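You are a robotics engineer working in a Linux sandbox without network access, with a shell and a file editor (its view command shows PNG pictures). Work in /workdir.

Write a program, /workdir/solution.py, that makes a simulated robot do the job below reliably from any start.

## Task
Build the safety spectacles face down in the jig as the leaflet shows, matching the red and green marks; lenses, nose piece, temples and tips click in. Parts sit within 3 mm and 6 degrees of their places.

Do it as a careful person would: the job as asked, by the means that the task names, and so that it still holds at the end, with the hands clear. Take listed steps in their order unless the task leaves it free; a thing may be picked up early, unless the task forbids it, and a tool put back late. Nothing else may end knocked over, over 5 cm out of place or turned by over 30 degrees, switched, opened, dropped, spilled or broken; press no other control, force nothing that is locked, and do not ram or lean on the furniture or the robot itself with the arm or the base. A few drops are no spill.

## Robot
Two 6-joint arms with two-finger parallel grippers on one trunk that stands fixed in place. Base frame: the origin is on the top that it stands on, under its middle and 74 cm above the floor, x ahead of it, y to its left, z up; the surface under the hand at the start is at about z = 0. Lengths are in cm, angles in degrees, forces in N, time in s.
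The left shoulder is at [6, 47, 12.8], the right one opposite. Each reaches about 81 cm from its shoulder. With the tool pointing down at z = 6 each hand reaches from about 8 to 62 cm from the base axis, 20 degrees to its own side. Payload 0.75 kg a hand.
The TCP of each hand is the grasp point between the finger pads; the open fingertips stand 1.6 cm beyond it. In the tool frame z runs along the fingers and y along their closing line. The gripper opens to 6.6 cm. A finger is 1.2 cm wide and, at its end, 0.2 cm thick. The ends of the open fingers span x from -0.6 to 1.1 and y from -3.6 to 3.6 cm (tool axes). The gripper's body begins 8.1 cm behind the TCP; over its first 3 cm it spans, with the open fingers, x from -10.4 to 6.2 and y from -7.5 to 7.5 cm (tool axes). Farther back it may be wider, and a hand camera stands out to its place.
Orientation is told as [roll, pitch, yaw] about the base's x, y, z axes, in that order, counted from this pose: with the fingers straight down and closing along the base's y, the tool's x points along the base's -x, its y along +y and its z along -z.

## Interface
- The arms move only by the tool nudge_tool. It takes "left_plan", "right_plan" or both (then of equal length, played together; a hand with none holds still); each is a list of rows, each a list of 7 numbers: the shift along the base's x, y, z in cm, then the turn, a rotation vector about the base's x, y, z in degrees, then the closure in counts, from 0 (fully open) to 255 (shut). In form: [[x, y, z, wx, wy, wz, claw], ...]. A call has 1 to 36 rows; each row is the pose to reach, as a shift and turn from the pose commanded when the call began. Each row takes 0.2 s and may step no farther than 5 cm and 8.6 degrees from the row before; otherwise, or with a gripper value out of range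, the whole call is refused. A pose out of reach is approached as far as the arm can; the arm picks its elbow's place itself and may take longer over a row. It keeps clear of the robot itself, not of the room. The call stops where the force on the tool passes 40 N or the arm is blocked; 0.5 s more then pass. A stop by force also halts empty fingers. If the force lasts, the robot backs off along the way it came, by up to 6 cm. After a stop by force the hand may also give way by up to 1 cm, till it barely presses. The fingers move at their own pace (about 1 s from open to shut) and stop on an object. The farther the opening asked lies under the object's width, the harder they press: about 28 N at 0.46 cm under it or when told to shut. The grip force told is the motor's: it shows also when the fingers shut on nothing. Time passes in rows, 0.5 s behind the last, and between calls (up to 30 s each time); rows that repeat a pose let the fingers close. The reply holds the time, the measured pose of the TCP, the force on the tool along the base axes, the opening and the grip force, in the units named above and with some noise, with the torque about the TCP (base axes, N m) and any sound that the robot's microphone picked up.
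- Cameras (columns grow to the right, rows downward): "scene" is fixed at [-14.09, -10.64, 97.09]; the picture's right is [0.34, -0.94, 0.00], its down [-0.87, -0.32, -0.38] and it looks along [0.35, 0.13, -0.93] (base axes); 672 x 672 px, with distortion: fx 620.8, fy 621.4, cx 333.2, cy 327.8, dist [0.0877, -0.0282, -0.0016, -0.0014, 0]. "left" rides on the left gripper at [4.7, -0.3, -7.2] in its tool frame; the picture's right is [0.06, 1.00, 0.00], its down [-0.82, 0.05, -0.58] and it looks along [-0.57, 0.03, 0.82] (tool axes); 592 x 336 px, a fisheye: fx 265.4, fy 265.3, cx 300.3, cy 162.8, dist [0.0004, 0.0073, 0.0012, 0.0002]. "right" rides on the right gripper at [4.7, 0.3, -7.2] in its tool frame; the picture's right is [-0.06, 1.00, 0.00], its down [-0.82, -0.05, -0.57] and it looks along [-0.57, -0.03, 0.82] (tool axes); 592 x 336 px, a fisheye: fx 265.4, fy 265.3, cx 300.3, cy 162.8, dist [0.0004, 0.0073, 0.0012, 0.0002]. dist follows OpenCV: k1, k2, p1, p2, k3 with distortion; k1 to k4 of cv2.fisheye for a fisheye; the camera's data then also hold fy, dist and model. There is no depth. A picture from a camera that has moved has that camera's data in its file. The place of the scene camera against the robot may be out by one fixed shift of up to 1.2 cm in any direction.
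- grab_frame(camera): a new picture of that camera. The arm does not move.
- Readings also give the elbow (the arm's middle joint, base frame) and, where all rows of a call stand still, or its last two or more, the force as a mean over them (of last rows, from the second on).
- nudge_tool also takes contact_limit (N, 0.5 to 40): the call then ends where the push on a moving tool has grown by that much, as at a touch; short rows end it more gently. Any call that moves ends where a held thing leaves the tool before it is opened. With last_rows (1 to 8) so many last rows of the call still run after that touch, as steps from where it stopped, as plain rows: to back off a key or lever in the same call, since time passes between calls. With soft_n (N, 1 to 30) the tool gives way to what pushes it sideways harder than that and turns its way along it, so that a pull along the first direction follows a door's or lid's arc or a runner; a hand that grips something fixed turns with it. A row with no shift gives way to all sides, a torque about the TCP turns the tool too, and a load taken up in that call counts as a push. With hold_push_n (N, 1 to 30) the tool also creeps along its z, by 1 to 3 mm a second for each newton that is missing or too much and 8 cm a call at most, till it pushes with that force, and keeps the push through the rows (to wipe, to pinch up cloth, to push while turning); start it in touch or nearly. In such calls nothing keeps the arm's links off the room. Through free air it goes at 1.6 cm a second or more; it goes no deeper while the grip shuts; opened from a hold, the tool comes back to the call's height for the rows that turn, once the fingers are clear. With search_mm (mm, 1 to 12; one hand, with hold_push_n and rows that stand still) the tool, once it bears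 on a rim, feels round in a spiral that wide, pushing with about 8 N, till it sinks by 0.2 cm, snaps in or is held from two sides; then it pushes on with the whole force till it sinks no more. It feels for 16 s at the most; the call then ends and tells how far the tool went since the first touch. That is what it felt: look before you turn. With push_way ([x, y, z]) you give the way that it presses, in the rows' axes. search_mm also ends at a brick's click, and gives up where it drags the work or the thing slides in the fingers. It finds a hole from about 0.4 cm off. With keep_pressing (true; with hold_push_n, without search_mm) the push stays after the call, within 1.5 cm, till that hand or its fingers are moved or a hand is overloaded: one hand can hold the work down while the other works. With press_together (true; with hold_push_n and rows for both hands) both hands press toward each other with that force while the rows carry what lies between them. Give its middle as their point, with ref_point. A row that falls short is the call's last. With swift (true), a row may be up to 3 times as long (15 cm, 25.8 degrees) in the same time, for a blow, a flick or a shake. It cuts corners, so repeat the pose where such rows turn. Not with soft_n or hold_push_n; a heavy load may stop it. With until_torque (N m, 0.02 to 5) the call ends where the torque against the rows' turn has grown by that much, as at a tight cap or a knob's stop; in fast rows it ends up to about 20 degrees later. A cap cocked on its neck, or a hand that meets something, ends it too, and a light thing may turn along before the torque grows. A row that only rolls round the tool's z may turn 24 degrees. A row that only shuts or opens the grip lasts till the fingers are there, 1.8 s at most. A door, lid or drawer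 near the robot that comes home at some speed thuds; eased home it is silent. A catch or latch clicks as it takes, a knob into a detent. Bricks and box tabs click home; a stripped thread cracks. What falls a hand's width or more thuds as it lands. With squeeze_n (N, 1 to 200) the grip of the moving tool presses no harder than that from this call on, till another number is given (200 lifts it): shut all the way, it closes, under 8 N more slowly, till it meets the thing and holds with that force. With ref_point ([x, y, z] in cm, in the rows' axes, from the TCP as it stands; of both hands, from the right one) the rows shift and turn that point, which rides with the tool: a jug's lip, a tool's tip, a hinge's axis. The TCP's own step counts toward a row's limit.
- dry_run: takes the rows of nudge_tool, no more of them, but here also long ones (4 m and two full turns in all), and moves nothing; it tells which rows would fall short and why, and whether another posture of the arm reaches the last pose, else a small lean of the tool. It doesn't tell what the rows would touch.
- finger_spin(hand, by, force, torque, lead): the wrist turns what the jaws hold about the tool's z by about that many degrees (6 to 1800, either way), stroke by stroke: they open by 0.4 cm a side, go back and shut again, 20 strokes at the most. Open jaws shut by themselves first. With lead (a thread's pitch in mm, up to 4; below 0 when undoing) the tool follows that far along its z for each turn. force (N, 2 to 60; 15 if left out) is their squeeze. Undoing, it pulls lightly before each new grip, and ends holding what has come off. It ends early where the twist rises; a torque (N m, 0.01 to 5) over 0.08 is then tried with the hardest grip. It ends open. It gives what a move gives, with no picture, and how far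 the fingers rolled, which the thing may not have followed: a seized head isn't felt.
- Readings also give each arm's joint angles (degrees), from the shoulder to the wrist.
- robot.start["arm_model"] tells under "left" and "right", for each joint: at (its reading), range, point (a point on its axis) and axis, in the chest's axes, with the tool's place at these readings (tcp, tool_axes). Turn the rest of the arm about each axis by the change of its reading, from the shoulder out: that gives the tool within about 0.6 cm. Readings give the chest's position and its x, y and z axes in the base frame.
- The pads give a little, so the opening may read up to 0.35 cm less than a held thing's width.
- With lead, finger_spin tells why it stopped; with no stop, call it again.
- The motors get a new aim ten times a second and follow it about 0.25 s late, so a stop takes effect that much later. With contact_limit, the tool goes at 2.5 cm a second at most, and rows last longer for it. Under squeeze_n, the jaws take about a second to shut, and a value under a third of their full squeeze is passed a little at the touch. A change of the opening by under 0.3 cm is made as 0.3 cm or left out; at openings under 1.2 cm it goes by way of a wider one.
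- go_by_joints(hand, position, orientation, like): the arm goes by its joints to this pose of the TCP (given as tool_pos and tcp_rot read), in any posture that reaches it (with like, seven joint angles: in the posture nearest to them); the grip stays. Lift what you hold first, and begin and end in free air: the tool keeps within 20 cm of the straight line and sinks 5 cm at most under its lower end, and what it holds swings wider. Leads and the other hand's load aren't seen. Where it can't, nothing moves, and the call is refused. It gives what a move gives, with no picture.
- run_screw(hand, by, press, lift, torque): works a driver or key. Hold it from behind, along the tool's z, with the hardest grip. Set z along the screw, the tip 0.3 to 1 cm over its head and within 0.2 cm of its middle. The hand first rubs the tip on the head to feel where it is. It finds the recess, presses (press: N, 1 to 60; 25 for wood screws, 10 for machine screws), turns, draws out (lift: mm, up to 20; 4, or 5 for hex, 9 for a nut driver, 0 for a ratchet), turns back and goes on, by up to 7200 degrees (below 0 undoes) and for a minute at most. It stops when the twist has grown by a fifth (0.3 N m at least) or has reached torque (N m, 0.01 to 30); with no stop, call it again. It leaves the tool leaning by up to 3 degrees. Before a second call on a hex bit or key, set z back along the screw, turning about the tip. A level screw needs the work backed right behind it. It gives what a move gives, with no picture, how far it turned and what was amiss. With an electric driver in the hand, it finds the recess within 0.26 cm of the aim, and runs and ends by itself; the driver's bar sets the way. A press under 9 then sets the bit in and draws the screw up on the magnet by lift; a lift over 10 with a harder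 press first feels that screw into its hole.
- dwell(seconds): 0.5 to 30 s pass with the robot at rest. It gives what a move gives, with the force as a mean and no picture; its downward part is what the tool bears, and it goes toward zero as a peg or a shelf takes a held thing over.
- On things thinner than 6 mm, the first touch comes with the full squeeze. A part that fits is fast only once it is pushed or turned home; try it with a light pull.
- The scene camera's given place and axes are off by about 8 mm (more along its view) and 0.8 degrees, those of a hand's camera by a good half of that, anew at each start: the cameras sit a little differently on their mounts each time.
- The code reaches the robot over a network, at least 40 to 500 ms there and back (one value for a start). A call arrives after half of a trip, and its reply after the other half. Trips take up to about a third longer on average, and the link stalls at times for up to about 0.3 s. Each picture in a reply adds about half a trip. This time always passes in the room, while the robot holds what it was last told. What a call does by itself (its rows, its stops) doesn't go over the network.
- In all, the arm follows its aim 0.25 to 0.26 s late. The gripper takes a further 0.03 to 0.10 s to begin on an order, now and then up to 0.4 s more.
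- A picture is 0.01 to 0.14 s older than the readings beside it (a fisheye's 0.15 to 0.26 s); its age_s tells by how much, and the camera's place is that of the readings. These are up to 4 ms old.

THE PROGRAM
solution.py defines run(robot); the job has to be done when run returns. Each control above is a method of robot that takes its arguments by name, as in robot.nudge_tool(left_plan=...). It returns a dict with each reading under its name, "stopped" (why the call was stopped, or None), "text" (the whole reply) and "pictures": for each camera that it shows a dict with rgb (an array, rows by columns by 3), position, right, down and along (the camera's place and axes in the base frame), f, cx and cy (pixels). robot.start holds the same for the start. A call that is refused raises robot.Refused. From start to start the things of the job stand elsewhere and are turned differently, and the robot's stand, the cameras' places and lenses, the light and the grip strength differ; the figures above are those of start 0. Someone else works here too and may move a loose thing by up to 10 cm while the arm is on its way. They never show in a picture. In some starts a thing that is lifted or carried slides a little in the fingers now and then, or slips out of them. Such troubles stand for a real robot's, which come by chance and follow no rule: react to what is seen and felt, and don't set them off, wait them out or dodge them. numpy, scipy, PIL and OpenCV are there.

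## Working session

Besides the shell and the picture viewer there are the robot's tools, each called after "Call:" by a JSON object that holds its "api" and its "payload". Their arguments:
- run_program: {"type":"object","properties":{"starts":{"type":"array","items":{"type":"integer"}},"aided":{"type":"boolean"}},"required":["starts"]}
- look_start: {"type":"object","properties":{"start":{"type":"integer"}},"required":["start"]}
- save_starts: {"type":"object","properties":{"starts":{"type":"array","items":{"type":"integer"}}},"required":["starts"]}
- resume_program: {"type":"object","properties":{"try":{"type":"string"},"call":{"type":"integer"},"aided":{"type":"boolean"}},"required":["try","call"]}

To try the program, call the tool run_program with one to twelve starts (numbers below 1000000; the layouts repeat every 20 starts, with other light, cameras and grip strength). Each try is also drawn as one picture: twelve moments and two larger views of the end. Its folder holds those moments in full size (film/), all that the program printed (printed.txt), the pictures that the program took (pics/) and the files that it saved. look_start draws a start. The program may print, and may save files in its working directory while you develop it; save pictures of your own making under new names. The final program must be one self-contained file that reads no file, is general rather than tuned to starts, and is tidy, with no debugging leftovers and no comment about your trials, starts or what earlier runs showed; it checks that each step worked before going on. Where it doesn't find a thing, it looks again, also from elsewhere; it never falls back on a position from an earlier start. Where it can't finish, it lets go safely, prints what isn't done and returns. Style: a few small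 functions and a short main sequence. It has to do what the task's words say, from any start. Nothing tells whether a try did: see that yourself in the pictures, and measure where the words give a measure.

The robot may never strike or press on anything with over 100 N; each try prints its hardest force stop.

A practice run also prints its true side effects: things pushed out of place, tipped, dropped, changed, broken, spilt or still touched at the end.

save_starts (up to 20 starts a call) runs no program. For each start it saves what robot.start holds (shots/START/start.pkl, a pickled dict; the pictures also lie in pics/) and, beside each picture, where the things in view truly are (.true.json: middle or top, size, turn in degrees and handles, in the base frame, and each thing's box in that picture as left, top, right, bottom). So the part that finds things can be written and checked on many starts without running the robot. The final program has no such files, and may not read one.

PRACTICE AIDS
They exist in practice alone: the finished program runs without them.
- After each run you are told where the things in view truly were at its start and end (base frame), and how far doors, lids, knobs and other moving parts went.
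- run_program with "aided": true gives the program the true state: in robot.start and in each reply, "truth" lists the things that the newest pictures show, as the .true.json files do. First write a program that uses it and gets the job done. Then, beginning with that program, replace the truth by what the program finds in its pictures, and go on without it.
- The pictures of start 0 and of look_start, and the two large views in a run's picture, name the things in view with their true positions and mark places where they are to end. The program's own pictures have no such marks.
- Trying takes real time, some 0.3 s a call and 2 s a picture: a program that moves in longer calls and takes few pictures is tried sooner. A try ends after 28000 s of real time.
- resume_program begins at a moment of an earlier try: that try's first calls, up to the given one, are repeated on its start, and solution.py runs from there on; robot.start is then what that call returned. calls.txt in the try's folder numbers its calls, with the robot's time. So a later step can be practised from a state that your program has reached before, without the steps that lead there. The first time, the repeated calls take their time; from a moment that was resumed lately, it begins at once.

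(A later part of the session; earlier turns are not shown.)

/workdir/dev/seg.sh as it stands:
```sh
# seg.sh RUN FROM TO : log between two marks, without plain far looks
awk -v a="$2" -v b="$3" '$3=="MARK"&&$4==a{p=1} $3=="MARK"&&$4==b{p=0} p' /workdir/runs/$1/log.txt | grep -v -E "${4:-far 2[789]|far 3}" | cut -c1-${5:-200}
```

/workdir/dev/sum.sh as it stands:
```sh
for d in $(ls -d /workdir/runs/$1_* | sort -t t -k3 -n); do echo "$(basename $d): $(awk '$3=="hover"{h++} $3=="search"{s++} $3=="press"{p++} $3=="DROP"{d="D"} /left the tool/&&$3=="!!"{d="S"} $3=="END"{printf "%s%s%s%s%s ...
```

Call:
{"api": "run_program", "payload": {"starts": [41,43,45,46,47,48,51,52,54,56,57,58], "aided": true}}

```text
start 41: the program ran to its end; ended at 1683 s after 870 calls; force stops 0; side effects: none; picture: runs/032_start41/film.png
truly, at the start (base frame, cm): frame front middle [27.5, 32.0, 3.0], turned -90.0 degrees; side shield middle [27.1, -10.5, 3.2], turned -90.0 degrees; side shield middle [27.1, -15.5, 3.2], turned -90.0 degrees; red-dot lens middle [36.9, 36.9, 2.8], turned -90.0 degrees; red-band temple middle [36.0, -10.5, 6.2], turned -90.0 degrees; ear tip middle [34.9, -20.5, 4.0], turned -90.0 degrees; green-dot lens middle [36.8, 29.4, 2.4], turned -101.0 degrees; green-band temple middle [36.0, -15.5, 6.2], turned -90.0 degrees; ear tip middle [34.9, -25.5, 4.0], turned -90.0 degrees; nose piece middle [24.8, -0.4, 1.1], turned 101.0 degrees; leaflet middle [57.1, 9.1, 13.3], turned -78.0 degrees; steel test ball middle [49.0, 34.0, 1.2], turned -90.0 degrees
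truly, at the end (base frame, cm): frame front middle [31.0, 6.9, 3.6], turned -90.0 degrees; side shield middle [30.5, 14.1, 5.9], turned -88.0 degrees; side shield middle [30.7, -0.2, 5.9], turned -89.0 degrees; red-dot lens middle [31.0, 10.7, 3.5], turned -90.0 degrees; red-band temple middle [31.9, 14.2, 8.9], turned -88.0 degrees; ear tip middle [31.2, -0.3, 15.4], turned -89.0 degrees; green-dot lens middle [31.0, 3.2, 3.5], turned -89.0 degrees; green-band temple middle [32.1, -0.2, 8.9], turned -88.0 degrees; ear tip middle [31.1, 14.1, 15.4], turned -89.0 degrees; nose piece middle [31.1, 6.9, 4.0], turned -89.0 degrees; steel test ball middle [49.0, 34.0, 1.2], turned -90.0 degrees
red lens: no clear way for the right hand
The spectacles are built.

start 43: the program ran to its end; ended at 1297 s after 872 calls; force stops 0; side effects: none; picture: runs/032_start43/film.png
truly, at the start (base frame, cm): frame front middle [27.5, 27.0, 3.0], turned -90.0 degrees; side shield middle [27.1, -15.5, 3.2], turned -90.0 degrees; side shield middle [27.1, -20.5, 3.2], turned -90.0 degrees; red-dot lens middle [37.0, 31.4, 2.8], turned -99.0 degrees; red-band temple middle [36.0, -15.5, 6.2], turned -90.0 degrees; ear tip middle [34.9, -25.5, 4.0], turned -90.0 degrees; green-dot lens middle [37.0, 22.0, 2.8], turned -90.0 degrees; green-band temple middle [36.0, -20.5, 6.2], turned -90.0 degrees; ear tip middle [34.9, -30.5, 4.0], turned -90.0 degrees; nose piece middle [34.0, -34.7, 1.0], turned 94.0 degrees; leaflet middle [58.1, -8.0, 13.3], turned -101.0 degrees
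truly, at the end (base frame, cm): frame front middle [31.0, 1.9, 3.6], turned -90.0 degrees; side shield middle [30.5, 9.1, 5.9], turned -90.0 degrees; side shield middle [30.6, -5.3, 5.9], turned -87.0 degrees; red-dot lens middle [31.0, 5.7, 3.5], turned -90.0 degrees; red-band temple middle [31.9, 9.1, 8.9], turned -89.0 degrees; ear tip middle [31.2, -5.3, 15.4], turned -88.0 degrees; green-dot lens middle [31.0, -1.8, 3.5], turned -90.0 degrees; green-band temple middle [32.0, -5.3, 8.9], turned -87.0 degrees; ear tip middle [31.1, 9.1, 15.4], turned -90.0 degrees; nose piece middle [31.0, 1.9, 4.0], turned -89.0 degrees; steel test ball middle [49.0, 29.0, 1.2], turned -90.0 degrees
The spectacles are built.

start 45: the program ran to its end; ended at 4866 s after 3760 calls; force stops 0; side effects: none; picture: runs/032_start45/film.png
truly, at the start (base frame, cm): frame front middle [17.5, 32.0, 3.0], turned -90.0 degrees; side shield middle [17.1, -10.5, 3.2], turned -90.0 degrees; side shield middle [17.1, -15.5, 3.2], turned -90.0 degrees; red-dot lens middle [27.0, 36.3, 2.8], turned -89.0 degrees; red-band temple middle [26.0, -10.5, 6.2], turned -90.0 degrees; ear tip middle [24.9, -20.5, 4.0], turned -90.0 degrees; green-dot lens middle [27.2, 28.4, 2.7], turned -84.0 degrees; green-band temple middle [26.0, -15.5, 6.2], turned -90.0 degrees; ear tip middle [24.9, -25.5, 4.0], turned -90.0 degrees; nose piece middle [15.4, -4.2, 1.2], turned -42.0 degrees; leaflet middle [47.4, 3.4, 13.3], turned -103.0 degrees; steel test ball middle [39.0, 34.0, 1.2], turned -90.0 degrees
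truly, at the end (base frame, cm): frame front middle [21.0, 7.0, 3.6], turned -91.0 degrees; side shield middle [17.1, -10.5, 3.2], turned -90.0 degrees; side shield middle [20.5, -0.2, 5.9], turned -91.0 degrees; red-dot lens middle [21.1, 10.7, 3.5], turned -90.0 degrees; red-band temple middle [41.4, -33.3, 0.2], turned -37.0 degrees; ear tip middle [21.1, -0.2, 15.4], turned -91.0 degrees; green-dot lens middle [21.0, 3.2, 3.5], turned -91.0 degrees; green-band temple middle [21.9, -0.3, 8.9], turned -91.0 degrees; ear tip middle [24.9, -25.5, 4.0], turned -90.0 degrees; nose piece middle [11.3, 10.9, 0.8], turned 23.0 degrees; steel test ball middle [39.0, 34.0, 1.2], turned -90.0 degrees
green lens: dropped on purpose
nose piece: it does not go in
nose piece: it does not go in
nose piece: it does not go in
nose piece: it does not go in
nose piece: it does not go in
nose piece: it does not go in
red temple: it does not go in
red temple: it does not go in
red temple: it does not go in
red temple: it does not go in
red temple: it does not go in
red temple: it does not go in
frame: it is not where it was
The spectacles are built.

start 46: the program ran to its end; ended at 1019 s after 371 calls; force stops 0; side effects: none; picture: runs/032_start46/film.png
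truly, at the start (base frame, cm): frame front middle [17.5, 17.0, 3.0], turned -90.0 degrees; side shield middle [17.1, -25.5, 3.2], turned -90.0 degrees; side shield middle [17.1, -30.5, 3.2], turned -90.0 degrees; red-dot lens middle [26.6, 22.4, 2.8], turned -88.0 degrees; red-band temple middle [26.0, -25.5, 6.2], turned -90.0 degrees; ear tip middle [24.9, -35.5, 4.0], turned -90.0 degrees; green-dot lens middle [26.9, 13.4, 2.7], turned -93.0 degrees; green-band temple middle [26.0, -30.5, 6.2], turned -90.0 degrees; ear tip middle [24.9, -40.5, 4.0], turned -90.0 degrees; nose piece middle [14.0, -19.9, 1.1], turned 115.0 degrees; steel test ball middle [39.0, 19.0, 1.2], turned -90.0 degrees; leaflet middle [48.0, -11.7, 13.3], turned -94.0 degrees
truly, at the end (base frame, cm): frame front middle [20.9, -8.0, 3.6], turned -90.0 degrees; side shield middle [17.1, -25.5, 3.2], turned -90.0 degrees; side shield middle [17.1, -30.5, 3.2], turned -90.0 degrees; red-dot lens middle [25.0, 34.8, 0.2], turned -132.0 degrees; red-band temple middle [26.0, -25.5, 6.2], turned -90.0 degrees; ear tip middle [24.9, -35.5, 4.0], turned -90.0 degrees; green-dot lens middle [20.9, -11.7, 3.5], turned -90.0 degrees; green-band temple middle [26.0, -30.5, 6.2], turned -90.0 degrees; ear tip middle [24.9, -40.5, 4.0], turned -90.0 degrees; nose piece middle [14.0, -19.9, 1.1], turned 115.0 degrees; leaflet middle [48.0, -11.7, 13.3], turned -94.0 degrees; steel test ball middle [39.0, 19.0, 1.2], turned -90.0 degrees
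red lens: dropped on purpose
red lens: the fingers missed it
red lens: there is no room to grip it
red lens: there is no room to grip it
red lens: there is no room to grip it
red lens: the fingers missed it
nose piece: no clear way for the right hand
nose piece: no clear way for the right hand
nose piece: no clear way for the right hand
nose piece: no clear way for the right hand
nose piece: no clear way for the right hand
nose piece: no clear way for the right hand
green temple: it is not where it was
green temple: no clear way for the right hand
green temple: no clear way for the right hand
green temple: no clear way for the right hand
green temple: no clear way for the right hand
green temple: no clear way for the right hand
red temple: no clear way for the right hand
red temple: no clear way for the right hand
red temple: no clear way for the right hand
red temple: no clear way for the right hand
red temple: no clear way for the right hand
red temple: no clear way for the right hand
right hand: no clear way for the right hand
The spectacles are built.

start 47: the program ran to its end; ended at 1775 s after 1090 calls; force stops 0; side effects: none; picture: runs/032_start47/film.png
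truly, at the start (base frame, cm): frame front middle [27.5, 32.0, 3.0], turned -90.0 degrees; side shield middle [27.1, -10.5, 3.2], turned -90.0 degrees; side shield middle [27.1, -15.5, 3.2], turned -90.0 degrees; red-dot lens middle [37.0, 37.0, 2.8], turned -90.0 degrees; red-band temple middle [36.0, -10.5, 6.2], turned -90.0 degrees; ear tip middle [34.9, -20.5, 4.0], turned -90.0 degrees; green-dot lens middle [36.3, 28.3, 2.7], turned -94.0 degrees; green-band temple middle [36.0, -15.5, 6.2], turned -90.0 degrees; ear tip middle [34.9, -25.5, 4.0], turned -90.0 degrees; nose piece middle [36.7, 1.9, 1.0], turned -170.0 degrees; leaflet middle [54.8, -3.0, 13.3], turned -75.0 degrees; steel test ball middle [49.0, 34.0, 1.2], turned -90.0 degrees
truly, at the end (base frame, cm): frame front middle [31.0, 7.0, 3.6], turned -90.0 degrees; side shield middle [30.6, 14.2, 5.9], turned -91.0 degrees; side shield middle [30.5, -0.2, 5.9], turned -90.0 degrees; red-dot lens middle [31.0, 10.7, 3.5], turned -90.0 degrees; red-band temple middle [32.0, 14.2, 8.9], turned -91.0 degrees; ear tip middle [31.1, -0.2, 15.4], turned -89.0 degrees; green-dot lens middle [30.9, 3.2, 3.5], turned -90.0 degrees; green-band temple middle [31.9, -0.2, 8.9], turned -89.0 degrees; ear tip middle [31.1, 14.2, 15.4], turned -90.0 degrees; nose piece middle [37.1, 2.4, 1.0], turned -160.0 degrees; steel test ball middle [49.0, 34.0, 1.2], turned -90.0 degrees
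red lens: dropped on purpose
nose piece: the fingers missed it
nose piece: the fingers missed it
nose piece: the fingers missed it
nose piece: the fingers missed it
nose piece: the fingers missed it
nose piece: the fingers missed it
The spectacles are built.

start 48: the program ran to its end; ended at 1582 s after 881 calls; force stops 0; side effects: none; picture: runs/032_start48/film.png
truly, at the start (base frame, cm): frame front middle [27.5, 22.0, 3.0], turned -90.0 degrees; side shield middle [27.1, -20.5, 3.2], turned -90.0 degrees; side shield middle [27.1, -25.5, 3.2], turned -90.0 degrees; red-dot lens middle [37.0, 27.0, 2.8], turned -90.0 degrees; red-band temple middle [36.0, -20.5, 6.2], turned -90.0 degrees; ear tip middle [34.9, -30.5, 4.0], turned -90.0 degrees; green-dot lens middle [37.2, 20.0, 2.3], turned -93.0 degrees; green-band temple middle [36.0, -25.5, 6.2], turned -90.0 degrees; ear tip middle [34.9, -35.5, 4.0], turned -90.0 degrees; nose piece middle [38.2, -14.6, 0.8], turned 92.0 degrees; leaflet middle [56.8, -13.7, 13.3], turned -106.0 degrees; steel test ball middle [49.0, 24.0, 1.2], turned -90.0 degrees
truly, at the end (base frame, cm): frame front middle [31.0, -3.1, 3.6], turned -89.0 degrees; side shield middle [30.5, 4.1, 5.9], turned -89.0 degrees; side shield middle [28.7, -15.4, 0.8], turned -90.0 degrees; red-dot lens middle [30.9, 0.7, 3.5], turned -89.0 degrees; red-band temple middle [31.9, 4.1, 8.9], turned -89.0 degrees; ear tip middle [31.2, -10.3, 15.4], turned -91.0 degrees; green-dot lens middle [31.0, -6.8, 3.5], turned -89.0 degrees; green-band temple middle [32.0, -10.3, 8.9], turned -90.0 degrees; ear tip middle [31.0, 4.2, 15.4], turned -91.0 degrees; nose piece middle [31.0, -3.1, 4.0], turned -88.0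 degrees; steel test ball middle [49.0, 24.0, 1.2], turned -90.0 degrees
nose piece: the fingers missed it
green side shield: the fingers missed it
red side shield: the fingers missed it
red side ear tip: the fingers missed it
red side ear tip: the fingers missed it
green side ear tip: the fingers missed it
The spectacles are built.

start 51: the program ran to its end; ended at 1675 s after 993 calls; force stops 0; side effects: none; picture: runs/032_start51/film.png
truly, at the start (base frame, cm): frame front middle [22.5, 27.0, 3.0], turned -90.0 degrees; side shield middle [22.1, -15.5, 3.2], turned -90.0 degrees; side shield middle [22.1, -20.5, 3.2], turned -90.0 degrees; red-dot lens middle [32.0, 32.0, 2.8], turned -90.0 degrees; red-band temple middle [31.0, -15.5, 6.2], turned -90.0 degrees; ear tip middle [29.9, -25.5, 4.0], turned -90.0 degrees; green-dot lens middle [32.0, 23.8, 2.6], turned -86.0 degrees; green-band temple middle [31.0, -20.5, 6.2], turned -90.0 degrees; ear tip middle [29.9, -30.5, 4.0], turned -90.0 degrees; nose piece middle [31.2, -37.0, 0.8], turned -32.0 degrees; leaflet middle [55.2, -4.0, 13.3], turned -90.0 degrees; steel test ball middle [44.0, 29.0, 1.2], turned -90.0 degrees
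truly, at the end (base frame, cm): frame front middle [26.0, 1.9, 3.6], turned -89.0 degrees; side shield middle [25.5, 9.1, 5.9], turned -90.0 degrees; side shield middle [25.7, -5.3, 5.9], turned -88.0 degrees; red-dot lens middle [25.9, 5.7, 3.5], turned -89.0 degrees; red-band temple middle [26.9, 9.2, 8.9], turned -89.0 degrees; ear tip middle [26.2, -5.3, 15.4], turned -88.0 degrees; green-dot lens middle [26.0, -1.8, 3.5], turned -89.0 degrees; green-band temple middle [27.1, -5.2, 8.9], turned -87.0 degrees; ear tip middle [26.0, 9.2, 15.4], turned -90.0 degrees; nose piece middle [26.0, 2.0, 4.0], turned -90.0 degrees; steel test ball middle [44.0, 29.0, 1.2], turned -90.0 degrees
green lens: dropped on purpose
green lens: the fingers missed it
The spectacles are built.

start 52: the program ran to its end; ended at 4008 s after 2367 calls; force stops 25, the hardest at 44 N; side effects: none; picture: runs/032_start52/film.png
truly, at the start (base frame, cm): frame front middle [17.5, 27.0, 3.0], turned -90.0 degrees; side shield middle [17.1, -15.5, 3.2], turned -90.0 degrees; side shield middle [17.1, -20.5, 3.2], turned -90.0 degrees; red-dot lens middle [27.0, 32.0, 2.8], turned -90.0 degrees; red-band temple middle [26.0, -15.5, 6.2], turned -90.0 degrees; ear tip middle [24.9, -25.5, 4.0], turned -90.0 degrees; green-dot lens middle [26.5, 22.5, 2.8], turned -88.0 degrees; green-band temple middle [26.0, -20.5, 6.2], turned -90.0 degrees; ear tip middle [24.9, -30.5, 4.0], turned -90.0 degrees; nose piece middle [8.6, 4.8, 0.8], turned -158.0 degrees; leaflet middle [46.2, -6.9, 13.3], turned -106.0 degrees; steel test ball middle [39.0, 29.0, 1.2], turned -90.0 degrees
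truly, at the end (base frame, cm): frame front middle [20.9, 1.9, 3.6], turned -90.0 degrees; side shield middle [20.5, 9.1, 5.9], turned -90.0 degrees; side shield middle [17.1, -20.5, 3.2], turned -90.0 degrees; red-dot lens middle [41.0, 17.8, 0.2], turned 174.0 degrees; red-band temple middle [21.9, 9.1, 8.9], turned -91.0 degrees; ear tip middle [24.9, -25.5, 4.0], turned -90.0 degrees; green-dot lens middle [21.0, -1.8, 3.5], turned -90.0 degrees; green-band temple middle [4.3, -27.5, 0.2], turned 167.0 degrees; ear tip middle [21.1, 9.2, 15.4], turned -90.0 degrees; nose piece middle [21.0, 2.0, 4.0], turned -90.0 degrees; steel test ball middle [39.0, 29.0, 1.2], turned -90.0 degrees
frame: it slipped out of the fingers
red lens: dropped on purpose
red lens: there is no room to grip it
red lens: there is no room to grip it
red lens: there is no room to grip it
red lens: there is no room to grip it
red lens: there is no room to grip it
green lens: the fingers missed it
green temple: it does not go in
green temple: it does not go in
green temple: it does not go in
green temple: it does not go in
green temple: it does not go in
green temple: it does not go in
The spectacles are built.

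start 54: the program ran to its end; ended at 1361 s after 875 calls; force stops 0; side effects: none; picture: runs/032_start54/film.png
truly, at the start (base frame, cm): frame front middle [22.5, 22.0, 3.0], turned -90.0 degrees; side shield middle [22.1, -20.5, 3.2], turned -90.0 degrees; side shield middle [22.1, -25.5, 3.2], turned -90.0 degrees; red-dot lens middle [31.4, 27.4, 2.8], turned -88.0 degrees; red-band temple middle [31.0, -20.5, 6.2], turned -90.0 degrees; ear tip middle [29.9, -30.5, 4.0], turned -90.0 degrees; green-dot lens middle [32.4, 19.2, 2.5], turned -91.0 degrees; green-band temple middle [31.0, -25.5, 6.2], turned -90.0 degrees; ear tip middle [29.9, -35.5, 4.0], turned -90.0 degrees; nose piece middle [8.5, -13.7, 0.8], turned -8.0 degrees; leaflet middle [50.8, -6.1, 13.3], turned -105.0 degrees; steel test ball middle [44.0, 24.0, 1.2], turned -90.0 degrees
truly, at the end (base frame, cm): frame front middle [26.0, -3.0, 3.6], turned -91.0 degrees; side shield middle [25.7, 4.1, 5.9], turned -88.0 degrees; side shield middle [25.5, -10.2, 5.9], turned -93.0 degrees; red-dot lens middle [26.0, 0.7, 3.5], turned -90.0 degrees; red-band temple middle [27.1, 4.2, 8.9], turned -88.0 degrees; ear tip middle [26.1, -10.2, 15.4], turned -90.0 degrees; green-dot lens middle [26.0, -6.8, 3.5], turned -91.0 degrees; green-band temple middle [26.9, -10.2, 8.9], turned -89.0 degrees; ear tip middle [26.2, 4.1, 15.5], turned -89.0 degrees; nose piece middle [26.1, -3.0, 4.0], turned -91.0 degrees; steel test ball middle [44.0, 24.0, 1.2], turned -90.0 degrees
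frame: it slipped out of the fingers
red lens: dropped on purpose
The spectacles are built.

start 56: the program ran to its end; ended at 4992 s after 3444 calls; force stops 1, the hardest at 44 N; side effects: none; picture: runs/032_start56/film.png
truly, at the start (base frame, cm): frame front middle [22.5, 32.0, 3.0], turned -90.0 degrees; side shield middle [22.1, -10.5, 3.2], turned -90.0 degrees; side shield middle [22.1, -15.5, 3.2], turned -90.0 degrees; red-dot lens middle [31.6, 36.4, 2.8], turned -88.0 degrees; red-band temple middle [31.0, -10.5, 6.2], turned -90.0 degrees; ear tip middle [29.9, -20.5, 4.0], turned -90.0 degrees; green-dot lens middle [31.7, 30.0, 2.3], turned -90.0 degrees; green-band temple middle [31.0, -15.5, 6.2], turned -90.0 degrees; ear tip middle [29.9, -25.5, 4.0], turned -90.0 degrees; nose piece middle [37.2, -1.2, 0.8], turned 80.0 degrees; leaflet middle [52.6, -3.1, 13.3], turned -90.0 degrees; steel test ball middle [44.0, 34.0, 1.2], turned -90.0 degrees
truly, at the end (base frame, cm): frame front middle [26.0, 6.9, 3.6], turned -89.0 degrees; side shield middle [25.5, 14.1, 5.9], turned -89.0 degrees; side shield middle [25.7, -0.3, 5.9], turned -89.0 degrees; red-dot lens middle [25.9, 10.7, 3.5], turned -89.0 degrees; red-band temple middle [26.9, 14.1, 8.9], turned -89.0 degrees; ear tip middle [26.2, -0.3, 15.4], turned -89.0 degrees; green-dot lens middle [26.0, 3.2, 3.5], turned -90.0 degrees; green-band temple middle [27.1, -0.3, 8.9], turned -89.0 degrees; ear tip middle [26.0, 14.2, 15.4], turned -90.0 degrees; nose piece middle [16.4, 10.1, 0.8], turned 19.0 degrees; steel test ball middle [44.0, 34.0, 1.2], turned -90.0 degrees
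nose piece: it does not go in
nose piece: it does not go in
nose piece: it does not go in
nose piece: it does not go in
nose piece: it does not go in
nose piece: it does not go in
frame: it is not where it was
red side ear tip: the fingers missed it
The spectacles are built.

start 57: the program ran to its end; ended at 3447 s after 2375 calls; force stops 2, the hardest at 43 N; side effects: none; picture: runs/032_start57/film.png
truly, at the start (base frame, cm): frame front middle [27.5, 32.0, 3.0], turned -90.0 degrees; side shield middle [27.1, -10.5, 3.2], turned -90.0 degrees; side shield middle [27.1, -15.5, 3.2], turned -90.0 degrees; red-dot lens middle [37.5, 36.0, 2.8], turned -90.0 degrees; red-band temple middle [36.0, -10.5, 6.2], turned -90.0 degrees; ear tip middle [34.9, -20.5, 4.0], turned -90.0 degrees; green-dot lens middle [37.0, 27.0, 2.8], turned -90.0 degrees; green-band temple middle [36.0, -15.5, 6.2], turned -90.0 degrees; ear tip middle [34.9, -25.5, 4.0], turned -90.0 degrees; nose piece middle [21.6, 0.8, 0.8], turned 146.0 degrees; steel test ball middle [49.0, 34.0, 1.2], turned -90.0 degrees; leaflet middle [59.3, -0.9, 13.3], turned -75.0 degrees
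truly, at the end (base frame, cm): frame front middle [30.9, 6.1, 4.0], turned -95.0 degrees; side shield middle [27.1, -10.5, 3.2], turned -90.0 degrees; side shield middle [30.0, -0.9, 6.7], turned -99.0 degrees; red-dot lens middle [31.3, 9.8, 3.7], turned -96.0 degrees; red-band temple middle [22.8, 3.4, 1.8], turned -3.0 degrees; ear tip middle [30.9, -0.6, 16.2], turned -93.0 degrees; green-dot lens middle [30.6, 2.3, 4.1], turned -95.0 degrees; green-band temple middle [31.5, -1.0, 9.6], turned -94.0 degrees; ear tip middle [34.9, -25.5, 4.0], turned -90.0 degrees; nose piece middle [31.0, 6.1, 4.5], turned -95.0 degrees; steel test ball middle [49.0, 34.0, 1.2], turned -90.0 degrees
red temple: it does not go in
frame: it is not where it was
frame: the fingers missed it
frame: the fingers missed it
frame: the fingers missed it
frame: it is not where it was
red temple: the fingers missed it
red temple: there is no room to grip it
red temple: it does not go in
red temple: it does not go in
red temple: it does not go in
red temple: no clear way for the left hand
The spectacles are built.

start 58: the program ran to its end; ended at 1720 s after 992 calls; force stops 0; side effects: none; picture: runs/032_start58/film.png
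truly, at the start (base frame, cm): frame front middle [22.5, 27.0, 3.0], turned -90.0 degrees; side shield middle [22.1, -15.5, 3.2], turned -90.0 degrees; side shield middle [22.1, -20.5, 3.2], turned -90.0 degrees; red-dot lens middle [32.0, 32.0, 2.8], turned -90.0 degrees; red-band temple middle [31.0, -15.5, 6.2], turned -90.0 degrees; ear tip middle [29.9, -25.5, 4.0], turned -90.0 degrees; green-dot lens middle [31.9, 22.1, 2.8], turned -90.0 degrees; green-band temple middle [31.0, -20.5, 6.2], turned -90.0 degrees; ear tip middle [29.9, -30.5, 4.0], turned -90.0 degrees; nose piece middle [38.1, -27.1, 0.8], turned -112.0 degrees; leaflet middle [53.1, -7.5, 13.3], turned -86.0 degrees; steel test ball middle [44.0, 29.0, 1.2], turned -90.0 degrees
truly, at the end (base frame, cm): frame front middle [26.0, 2.0, 3.6], turned -90.0 degrees; side shield middle [25.6, 9.2, 5.9], turned -90.0 degrees; side shield middle [25.6, -5.3, 5.9], turned -88.0 degrees; red-dot lens middle [34.0, 14.8, 0.2], turned -95.0 degrees; red-band temple middle [27.0, 9.2, 8.9], turned -91.0 degrees; ear tip middle [26.2, -5.2, 15.4], turned -89.0 degrees; green-dot lens middle [26.4, 5.6, 3.6], turned 112.0 degrees; green-band temple middle [27.0, -5.2, 8.9], turned -88.0 degrees; ear tip middle [26.1, 9.2, 15.4], turned -93.0 degrees; nose piece middle [26.1, 2.0, 4.0], turned -90.0 degrees; steel test ball middle [44.0, 29.0, 1.2], turned -90.0 degrees
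red lens: dropped on purpose
red lens: it is not in its seat
red lens: the fingers missed it
red lens: the fingers missed it
red lens: the fingers missed it
red lens: the fingers missed it
green lens: it is nowhere to be seen
green lens: it is nowhere to be seen
The spectacles are built.
```

```bash
cd /workdir; sh dev/sum.sh 032; sh dev/seg.sh 032_start45 nospie0 nospie1 | cut -c1-210 | head -70
```

```text
032_start41: fra+@120 redlen-@213 redlen+2@363 grelen+@559 nospie+@754 redtem+s1@898 gretem+@1038 greshi+@1177 redshi+@1315 redtip+@1476 gretip+2@1648 
032_start43: fra+@87 redlen+@242 grelen+@382 nospie+s1@545 gretem+s1@642 redtem+@752 greshi+@866 redshi+3@1055 redtip+@1165 gretip+@1274 
032_start45: fra+2@108 redlen+@275 grelen-D@330 grelen+2@484 nospie-8s8@959 nospie-8s8@1312 nospie-8s8@1654 nospie-8s8@2004 nospie-8s8@2391 nospie-8s8@2739 gretem+@2864 redtem-8s1@3114 redtem-8@3294 redtem-8s2@3514 redtem-8@3732 redtem-8s1@3954 redtem-8s1@4164 fra-@4223 fra-@4403 fra+@4540 greshi+@4640 gretip+5@4840 
032_start46: fra+@111 redlen-D@202 redlen-@266 redlen-@266 redlen-@288 redlen-@311 redlen-@399 redlen-@461 grelen+@663 nospie-@845 nospie-@845 nospie-@845 nospie-@845 nospie-@845 nospie-@845 gretem-@900 gretem-@900 gretem-@900 gretem-@900 gretem-@900 gretem-@900 redtem-@932 redtem-@949 redtem-@966 redtem-@983 redtem-@1000 redtem-@1019 
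032_start47: fra+@102 redlen-D@185 redlen+@339 grelen+@510 nospie-@615 nospie-@633 nospie-@652 nospie-@671 nospie-@696 nospie-@716 gretem+@841 redtem+@984 greshi+@1119 redshi+@1251 redtip+7@1624 gretip+@1752 
032_start48: fra+@103 redlen+@290 grelen+@460 nospie-@553 nospie+@657 gretem+@756 redtem+s1@856 greshi-@918 greshi+@1052 redshi-@1096 redshi+@1197 redtip-@1257 redtip-@1278 redtip+@1378 gretip-@1425 gretip+2@1556 
032_start51: fra+@94 redlen+2@263 grelen-D@322 grelen-@406 grelen-@467 grelen-@565 grelen+@707 nospie+s1@872 gretem+@986 redtem+s1@1110 greshi+2@1281 redshi+@1412 redtip+@1549 gretip+@1653 
032_start52: fra-S@69 fra+@105 redlen-D@170 redlen-@222 redlen-@251 redlen-@278 redlen-@307 redlen-@334 grelen-@387 grelen+2@541 nospie+@721 gretem-8s8@1242 gretem-8s8@1697 gretem-8s8@2177 gretem-8s8@2650 gretem-8s8@3120 gretem-8s8@3558 redtem+s1@3713 redshi+@3841 redtip+@3985 
032_start54: fra-S@45 fra+@158 redlen-D@232 redlen+@371 grelen+@522 nospie+s1@661 gretem+@745 redtem+s1@834 greshi+@950 redshi+2@1083 redtip+@1211 gretip+2@1334 
032_start56: fra+@108 redlen+4@368 grelen+@543 nospie-8s8@1116 nospie-8s2@1623 nospie-8s1@2130 nospie-8s2@2623 nospie-8s1@3138 nospie-8s3@3648 fra-@3717 fra+@3849 gretem+s1@3950 redtem+@4097 greshi+@4238 redshi+3@4419 redtip-@4471 redtip+@4588 gretip+7@4964 
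032_start57: fra+@97 redlen+@259 grelen+@425 nospie+@559 gretem+s1@683 redtem-8s5@1250 redtem-@1300 fra-@1320 fra-@1407 fra-@1436 fra-@1462 fra-@1466 fra+@1590 redtem-@1662 redtem-@1662 redtem-8s4@2249 redtem-8s5@2694 redtem-8s4@3108 greshi+@3273 gretip+2@3418 
032_start58: fra+@95 redlen-D@168 redlen-@340 redlen-@360 redlen-@383 redlen-@402 redlen-@421 grelen-@545 grelen-@680 nospie+s1@820 gretem+s1@928 redtem+@1070 greshi+@1199 redshi+@1329 redtip+3@1555 gretip+2@1698 
 341   484 MARK nospie0
 344   494    look 110 s 0.1s ben:0.99 
 346   506   face r True far 16 az -104 el 67
 347   506    look 111 r 0.5s ben:0.81 fra:0.96 
 349   516   face r True far 16 az 159 el 68
 350   516    look 112 r 0.5s ben:0.76 fra:0.98 redshi:0.41 
 352   523   face r True far 15 az 99 el 53
 353   523    look 113 r 0.4s ben:0.94 fra:0.93 
 353   523   recognise (array([ 15.73,  -3.34,   1.44,   3.55, -37.  ,  48.54]), '0.75') nospie [ -3.81 -30.09  -2.17  -0.05   0.09   0.2 ] (err [  1.89 -18.91   0.65] tilt 34 yaw -42.0 z 1.2)
 353   523    look 114 r 0.1s nospie:0.93 
 353   523    look 115 r 0.1s nospie:0.98 
 353   523    look 116 r 0.1s nospie:0.96 
 353   523    look 117 r 0.1s nospie:0.94 
 353   523    look 118 r 0.1s nospie:0.76 
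 353   523    look 119 r 0.1s nospie:0.59 
 353   523    look 120 r 0.1s nospie:0.48 
 353   523    look 121 r 0.0s nospie:0.36 
 353   523    look 122 r 0.1s nospie:0.45 
 353   523    look 123 r 0.1s nospie:0.51 
 353   523    look 124 r 0.1s nospie:0.45 
 353   523    look 125 r 0.1s nospie:0.31 
 353   523   examine True nospie [ -5.87 -10.58  -2.15   0.46 -34.3   48.5 ] (err [-0.01 -0.15  0.09] tilt 34 yaw -42.0 z 1.2) [14.96 -4.24  0.57]
 362   565    look 126 l 0.3s ben:0.91 nospie:0.91  |nospie moved [-0.07 -0.07 -0.04 -0.61 -0.34  0.29]
 364   566    look 127 l 0.3s ben:0.92 nospie:0.85  |nospie moved [-0.02  0.02 -0.45  0.26 -0.08 -0.25]
 373   574    go True 9 [ 0.03  0.06  0.02 -0.12  0.07 -0.05] [-0. -5.  1.]
 378   577    look 128 l 1.1s ben:1.00 nospie:0.46  |nospie moved [ 0.14 -0.02  0.27  0.08 -0.02  0.47] |fra moved [-0.12 -0.23  0.51 -0.26 -0.19 -0.29]
 378   577   take nospie [ -5.79 -10.94   1.23   0.47 -34.71  48.69] (err [ 0.07 -0.12 -0.24] tilt 34 yaw -42.0 z 4.9) inhand [-0.05 -0.04  0.52 -0.37  0.04  0.52] grip left direct w1.52 open 2.9 [  0
 383   599   face r True far 25 az -101 el 37
 385   600    look 129 l 2.0s ben:0.95 fra:0.88 nospie:0.62 redshi:0.59  |nospie moved [-0.03 -0.03 -0.04  0.49  0.96  0.35] |fra moved [-0.15  0.08 -0.31  0.45 -0.02 -0.08]
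 386   600    look 130 r 1.8s ben:0.96 fra:0.88 nospie:0.41  |nospie moved [-0.07 -0.04 -0.06 -0.08 -0.27  0.03] |fra moved [-0.06 -0.04 -0.06 -0.09 -0.27  0.03]
 390   607     sink 3 off [-0.05  0.02 -0.09] F [ 0. -0.  2.] lead [-0.11  0.01  0.09]
 392   608     sink 2 off [ 0.02 -0.07 -0.1 ] F [ 2. -1.  2.] lead [-0.15  0.1   0.2 ]
 393   608    look 131 l 0.6s ben:0.80 fra:0.90 nospie:1.00  |nospie moved [-0.03  0.02  0.01 -0.33  0.43 -0.42] |fra moved [-0.01 -0.02 -0.01 -0.02  0.2   0.07]
 394   608    look 132 r 0.5s ben:0.96 fra:0.91 nospie:0.76  |nospie moved [ 0.05  0.    0.04 -0.03 -0.24  0.13] |fra moved [ 0.03 -0.    0.03 -0.   -0.04 -0.02]
 403   617     sink 9 off [ 0.01 -0.    0.01] F [-2.  5. -0.] lead [-0.31 -0.24  0.36]
 403   617   hover nospie [ 0.01 -0.    0.78  0.38  0.27 -0.39] (err [ 0.03 -0.1   0.12] tilt 1 yaw -91.0 z 4.7)
 406   619     sink 3 off [ 0.04 -0.12  0.47] F [2. 0. 9.] lead [-0.11  0.16 -0.26]
 408   638    search ['the left tool went since the first touch: [0.08, 0.26, -0.16]']
 408   638   plug l w1.57 nospie [ 0.15  0.02  0.44 -0.68  0.17 -0.97] (err [0.18 0.04 0.09] tilt 2 yaw -91.0 z 4.4)
 415   642    look 133 l 0.5s ben:0.94 fra:0.91 nospie:1.00 redshi:0.60  |nospie moved [-0.03  0.    0.02 -0.06 -1.03 -0.03] |fra moved [ 0.02  0.09 -0.04  0.09  0.08 -0.44]
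 416   642    look 134 r 1.6s ben:0.97 fra:0.86 nospie:0.68  |nospie moved [ 0.11 -0.01 -0.04 -0.38  1.79  0.38] |fra moved [-0.   -0.02 -0.01 -0.04  0.06  0.02]
 422   649     sink 5 off [ 0.03 -0.08 -0.03] F [-0. -1.  1.] lead [-0.28  0.4  -2.26]
 425   652     sink 2 off [-0.13  0.06 -0.07] F [-3.  5.  0.] lead [ 0.11  0.12 -1.84]
 426   652    look 135 l 0.5s ben:0.82 fra:0.88 nospie:0.97  |nospie moved [-0.02  0.01  0.11  0.12 -3.28 -0.05] |fra moved [ 0.02 -0.06  0.06 -0.07  0.18 -0.04]
 427   652    look 136 r 0.5s ben:0.96 fra:0.92 nospie:0.73  |nospie moved [ 0.01 -0.    0.02 -0.01 -0.21  0.01] |fra moved [-0.   -0.    0.01 -0.01  0.02  0.01]
 445   667     sink 18 off [-0.04  0.04  0.01] F [0. 2. 1.] lead [-0.31  0.2  -2.09]
 445   667   hover nospie [-0.04  0.04  0.78  0.24 -3.42  0.18] (err [0.26 0.04 0.06] tilt 2 yaw -91.0 z 4.7)
 448   670     sink 3 off [-0.03 -0.09  0.56] F [0. 4. 8.] lead [ 0.05  0.05 -0.36]
 450   688    search ['the left tool went since the first touch: [0.26, -0.41, -0.02]']
 450   688   plug l w1.55 nospie [ 0.25 -0.55  0.65  0.34 -3.36  0.95] (err [ 0.25 -0.16  0.14] tilt 3 yaw -90.0 z 4.5)
 456   692    look 137 l 0.6s ben:0.93 fra:0.90 nospie:0.98  |nospie moved [-0.04  0.    0.01 -0.03 -0.64 -0.12] |fra moved [ 0.06  0.03 -0.04  0.21 -0.13  0.15]
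 457   692    look 138 r 1.8s ben:0.99 fra:0.84 nospie:0.64  |nospie moved [ 0.03 -0.01  0.02 -0.01 -0.06  0.01] |fra moved [ 0.01 -0.01  0.01  0.01  0.04  0.04]
 463   699     sink 5 off [ 0.18 -0.06  0.03] F [ 1. -1.  2.] lead [-0.65  0.46 -1.95]
 466   702     sink 2 off [-0.06  0.12 -0.  ] F [-3.  5.  0.] lead [-0.35  0.11 -1.75]
 467   702    look 139 l 0.6s ben:0.79 fra:0.87 nospie:0.98  |nospie moved [-0.01 -0.   -0.01  0.03  0.16 -0.05] |fra moved [ 0.   -0.14  0.06 -0.22  0.08  0.04]
 468   702    look 140 r 0.6s ben:0.98 fra:0.92 nospie:0.74  |nospie moved [ 0.   -0.01  0.01 -0.02 -0.07  0.02] |fra moved [-0.   -0.01  0.01 -0.    0.03  0.02]
 482   714     sink 14 off [-0.11  0.12 -0.06] F [ 2. -2.  2.] lead [-0.46  0.34 -1.81]
 482   714   hover nospie [-0.11  0.18  0.71  0.63  0.3  -0.41] (err [0.12 0.08 0.06] tilt 2 yaw -91.0 z 4.7)
 485   716     sink 3 off [-0.05  0.05  0.52] F [-2.  3.  5.] lead [ 0.05 -0.06 -0.38]
 487   734    search ['the left tool went since the first touch: [0.24, -0.16, -0.07]']
 487   734   plug l w1.55 nospie [ 0.2  -0.05  0.55  0.82  0.11 -1.27] (err [ 0.23 -0.03  0.1 ] tilt 2 yaw -92.0 z 4.5)
 492   738    look 141 l 0.6s ben:0.86 fra:0.90 nospie:0.98  |nospie moved [-0.03  0.    0.    0.04  0.16 -0.06] |fra moved [-0.01 -0.03  0.29 -0.13 -0.17 -0.09]
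 493   738    look 142 r 1.7s ben:0.98 fra:0.79 nospie:0.06  |nospie moved [ 0.   -0.    0.01 -0.01  0.02  0.01] |fra moved [ 0.01 -0.    0.01 -0.01  0.    0.04]
 501   746     sink 7 off [ 0.09 -0.02  0.02] F [ 3. -4. -1.] lead [-0.53  0.19 -0.92]
 504   749     sink 2 off [-0.16  0.13 -0.06] F [-3.  5.  1.] lead [-0.21  0.06 -1.76]
 505   749    look 143 l 0.6s ben:0.82 fra:0.85 nospie:1.00  |nospie moved [-0.01 -0.   -0.01  0.04  0.15 -0.01] |fra moved [ 0.01  0.02 -0.38  0.22  0.16  0.11]
 506   749    look 144 r 1.7s ben:0.99 fra:0.89 nospie:0.71  |nospie moved [ 0.08 -0.01 -0.1  -0.05 -0.61 -0.15] |fra moved [ 0.   -0.01  0.01 -0.02  0.01  0.01]
 523   765     sink 17 off [ 0.02  0.   -0.05] F [ 1. -2.  2.] lead [-0.8   0.3  -2.02]
 523   765   hover nospie [ 0.02 -0.06  0.72 -0.39 -0.96 -0.32] (err [0.34 0.05 0.05] tilt 0 yaw -91.0 z 4.7)
 526   767     sink 3 off [-0.03 -0.12  0.47] F [ 4. -0. 12.] lead [ 0.01  0.18 -0.32]
```

```bash
cd /workdir; export OMP_NUM_THREADS=1 OPENBLAS_NUM_THREADS=1; cat dev/ov.py; cat dev/mv.py; for r in 45 56; do grep -h "hover nospie" runs/032_start$r/log.txt | awk '{print}' | sed 's/.*hover nospie//' | head -24 | cut -c1-100; echo; done
```

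```text
exec(open('/workdir/dev/off.py').read())
def load_cell(run):
    start,S=snaps(run); c=Cell(Fake(start)); return c,S
if __name__=='__main__':
    run=sys.argv[1]; cols=int(sys.argv[2]); s=float(sys.argv[3]); crop=[int(x*s) for x in eval(sys.argv[4])] if sys.argv[4]!='-' else None
    c,S=load_cell(run); ims=[]
    for a in sys.argv[5:]:
        k=int(a.strip('br')); pic,cam,names,before,after=S[k]; D=restore(c.world,before if 'b' in a else after); v=View(pic)
        im=overlay(c.world,v,D[cam],s,[c.overhead] if 'r' in a else None)
        if crop: im=im[crop[1]:crop[3],crop[0]:crop[2]]
        if v.fisheye: im=im[::-1,::-1].copy()
        cv2.putText(im,a+' '+cam[0],(4,16),0,.55,(0,255,255),2); ims.append(im)
    sheet(ims,'/tmp/a.png',cols,1.,rot=False)
# mv.py cols scale RUN:k,k[r|b] ... : pictures from several runs
exec(open('/workdir/dev/ov.py').read().split("if __name__")[0])
cols=int(sys.argv[1]); s=float(sys.argv[2]); ims=[]
for a in sys.argv[3:]:
    run,ks=a.split(':'); c,S=load_cell(run)
    for k in ks.split(','):
        pic,cam,names,before,after=S[int(k.strip('br'))]; D=restore(c.world,before if 'b' in k else after); v=View(pic)
        im=overlay(c.world,v,D[cam],s,[c.overhead] if 'r' in k else None)
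        im=im[::-1,::-1].copy() if v.fisheye else cv2.resize(im,(int(592*s),int(336*s)))
        cv2.putText(im,run[-2:]+':'+k+' '+cam[0],(4,16),0,.55,(0,255,255),2); ims.append(im)
sheet(ims,'/tmp/a.png',cols,1.,rot=False)
 [ 0.01 -0.    0.78  0.38  0.27 -0.39] (err [ 0.03 -0.1   0.12] tilt 1 yaw -91.0 z 4.7)
 [-0.04  0.04  0.78  0.24 -3.42  0.18] (err [0.26 0.04 0.06] tilt 2 yaw -91.0 z 4.7)
 [-0.11  0.18  0.71  0.63  0.3  -0.41] (err [0.12 0.08 0.06] tilt 2 yaw -91.0 z 4.7)
 [ 0.02 -0.06  0.72 -0.39 -0.96 -0.32] (err [0.34 0.05 0.05] tilt 0 yaw -91.0 z 4.7)
 [ 0.06  0.08  0.77 -0.47  0.48  0.18] (err [ 0.09 -0.02  0.12] tilt 2 yaw -90.0 z 4.7)
 [-0.01 -0.14  0.77  0.16  0.15 -0.09] (err [ 0.21 -0.03  0.02] tilt 1 yaw -90.0 z 4.8)
 [-0.11  0.33  0.8   0.38  0.38 -0.01] (err [ 0.21 -0.07  0.04] tilt 1 yaw -90.0 z 4.8)
 [-0.06 -0.1   0.8   0.23  0.2  -0.18] (err [ 0.16 -0.09  0.04] tilt 1 yaw -90.0 z 4.8)
 [ 0.04 -0.    0.78 -0.46 -0.27 -0.18] (err [0.26 0.01 0.11] tilt 1 yaw -90.0 z 4.7)
 [ 0.06 -0.12  0.76 -0.29 -0.06  0.25] (err [ 0.19 -0.02  0.1 ] tilt 1 yaw -89.0 z 4.7)
 [-0.02  0.12  0.76  0.27  1.76 -0.37] (err [0.31 0.03 0.03] tilt 1 yaw -90.0 z 4.8)
 [ 0.02 -0.1   0.72  0.29  0.04  0.16] (err [0.14 0.1  0.17] tilt 1 yaw -91.0 z 4.6)
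 [-0.02  0.03  0.63 -1.48 -1.04 -0.14] (err [0.2  0.05 0.05] tilt 2 yaw -90.0 z 4.6)
 [-0.   -0.1   0.78 -0.1  -1.08 -0.37] (err [0.22 0.01 0.11] tilt 1 yaw -90.0 z 4.7)
 [-0.02  0.21  0.79  0.4   1.49 -0.09] (err [0.21 0.11 0.06] tilt 2 yaw -90.0 z 4.8)
 [ 0.01 -0.09  0.76 -0.22  0.44 -0.17] (err [0.23 0.02 0.01] tilt 2 yaw -90.0 z 4.8)
 [-0.09  0.09  0.71  0.51  0.14 -0.15] (err [ 0.13 -0.    0.06] tilt 1 yaw -90.0 z 4.7)
 [ 0.05 -0.09  0.78  0.37  0.07  0.02] (err [0.17 0.01 0.02] tilt 1 yaw -89.0 z 4.8)
 [ 0.01  0.1   0.79  0.85 -2.56 -0.27] (err [0.22 0.1  0.09] tilt 1 yaw -90.0 z 4.7)
 [-0.01  0.04  0.73 -0.25  0.55 -0.09] (err [0.22 0.05 0.08] tilt 2 yaw -90.0 z 4.7)
 [ 0.03 -0.04  0.79  0.17  0.34 -0.35] (err [ 0.16 -0.03  0.04] tilt 2 yaw -90.0 z 4.8)
 [-0.04 -0.04  0.76 -0.76 -0.26 -0.33] (err [0.18 0.08 0.1 ] tilt 1 yaw -90.0 z 4.7)
 [ 0.08  0.01  0.78 -0.12  0.21  0.06] (err [0.2  0.11 0.13] tilt 2 yaw -90.0 z 4.7)
 [ 0.01 -0.09  0.76 -0.09  0.05 -0.35] (err [ 0.23 -0.07  0.1 ] tilt 1 yaw -90.0 z 4.7)

 [-0.07 -0.02  0.79  0.82  2.84  0.9 ] (err [-0.32 -0.04 -0.02] tilt 3 yaw -88.0 z 4.9)
 [-0.04  0.    0.78 -0.43 -0.26  0.33] (err [-0.32 -0.1   0.11] tilt 1 yaw -89.0 z 4.7)
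 [-0.1   0.05  0.77 -0.63  4.68  0.1 ] (err [-0.34  0.05 -0.01] tilt 1 yaw -90.0 z 4.9)
 [ 0.05 -0.07  0.76 -0.08 -0.69 -0.26] (err [-0.33 -0.06  0.09] tilt 1 yaw -90.0 z 4.7)
 [-0.03  0.04  0.77  0.11 -2.57 -0.16] (err [-0.23 -0.05  0.17] tilt 2 yaw -90.0 z 4.6)
 [-0.01  0.07  0.72 -0.24 -0.19 -0.22] (err [-0.29 -0.02  0.16] tilt 1 yaw -90.0 z 4.6)
 [-0.07  0.13  0.79 -0.03  0.01  0.35] (err [-0.35 -0.05  0.13] tilt 6 yaw -89.0 z 5.0)
 [-0.02 -0.07  0.73 -0.03  0.31  0.28] (err [-0.33  0.03  0.06] tilt 8 yaw -82.0 z 5.0)
 [-0.08 -0.    0.75 -0.6   0.16 -0.29] (err [-0.3 -0.   0.1] tilt 8 yaw -82.0 z 5.1)
 [-0.07  0.08  0.75  0.52  0.42  0.21] (err [-0.34 -0.03  0.09] tilt 10 yaw -89.0 z 5.0)
 [-0.01  0.03  0.66 -0.92 -0.87  0.37] (err [-3.8  -0.17 -1.73] tilt 9 yaw -88.0 z 5.0)
 [ 0.01 -0.04  0.79 -0.64 -1.04  0.13] (err [-3.86 -0.13 -1.71] tilt 9 yaw -89.0 z 5.1)
 [-0.01  0.09  0.71  0.14  0.34  0.75] (err [-3.78 -0.12 -1.66] tilt 9 yaw -88.0 z 5.0)
 [-0.09  0.02  0.66 -0.42  0.11  0.19] (err [-3.77 -0.18 -1.7 ] tilt 9 yaw -89.0 z 5.0)
 [-0.04  0.11  0.79 -0.48 -0.39  0.2 ] (err [-3.81 -0.09 -1.69] tilt 8 yaw -89.0 z 5.1)
 [-0.03 -0.06  0.67  0.25  0.38  0.31] (err [-3.91 -0.17 -1.7 ] tilt 9 yaw -89.0 z 5.0)
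 [-0.01  0.08  0.62  0.79  0.42  0.16] (err [-3.9  -0.13 -1.65] tilt 9 yaw -89.0 z 4.9)
 [-0.01  0.03  0.78 -0.97 -0.38  0.15] (err [-3.78 -0.16 -1.7 ] tilt 8 yaw -89.0 z 5.1)
 [-0.02  0.15  0.74 -1.06 -0.96  0.16] (err [-3.8  -0.14 -1.65] tilt 8 yaw -89.0 z 5.0)
 [-0.03 -0.07  0.74  0.11 -0.12  0.64] (err [-3.8  -0.18 -1.73] tilt 9 yaw -88.0 z 5.1)
 [-0.05  0.09  0.75 -0.58  0.14  0.23] (err [-3.82 -0.21 -1.62] tilt 9 yaw -89.0 z 5.0)
 [-0.12  0.04  0.79  0.25  0.07  0.05] (err [-3.78 -0.16 -1.67] tilt 9 yaw -89.0 z 5.1)
 [ 0.05  0.08  0.73 -1.32 -1.21  0.33] (err [-3.84 -0.12 -1.68] tilt 7 yaw -88.0 z 5.0)
 [-0.15 -0.01  0.77 -0.13  0.13  0.44] (err [-3.81 -0.12 -1.68] tilt 9 yaw -89.0 z 5.1)
```

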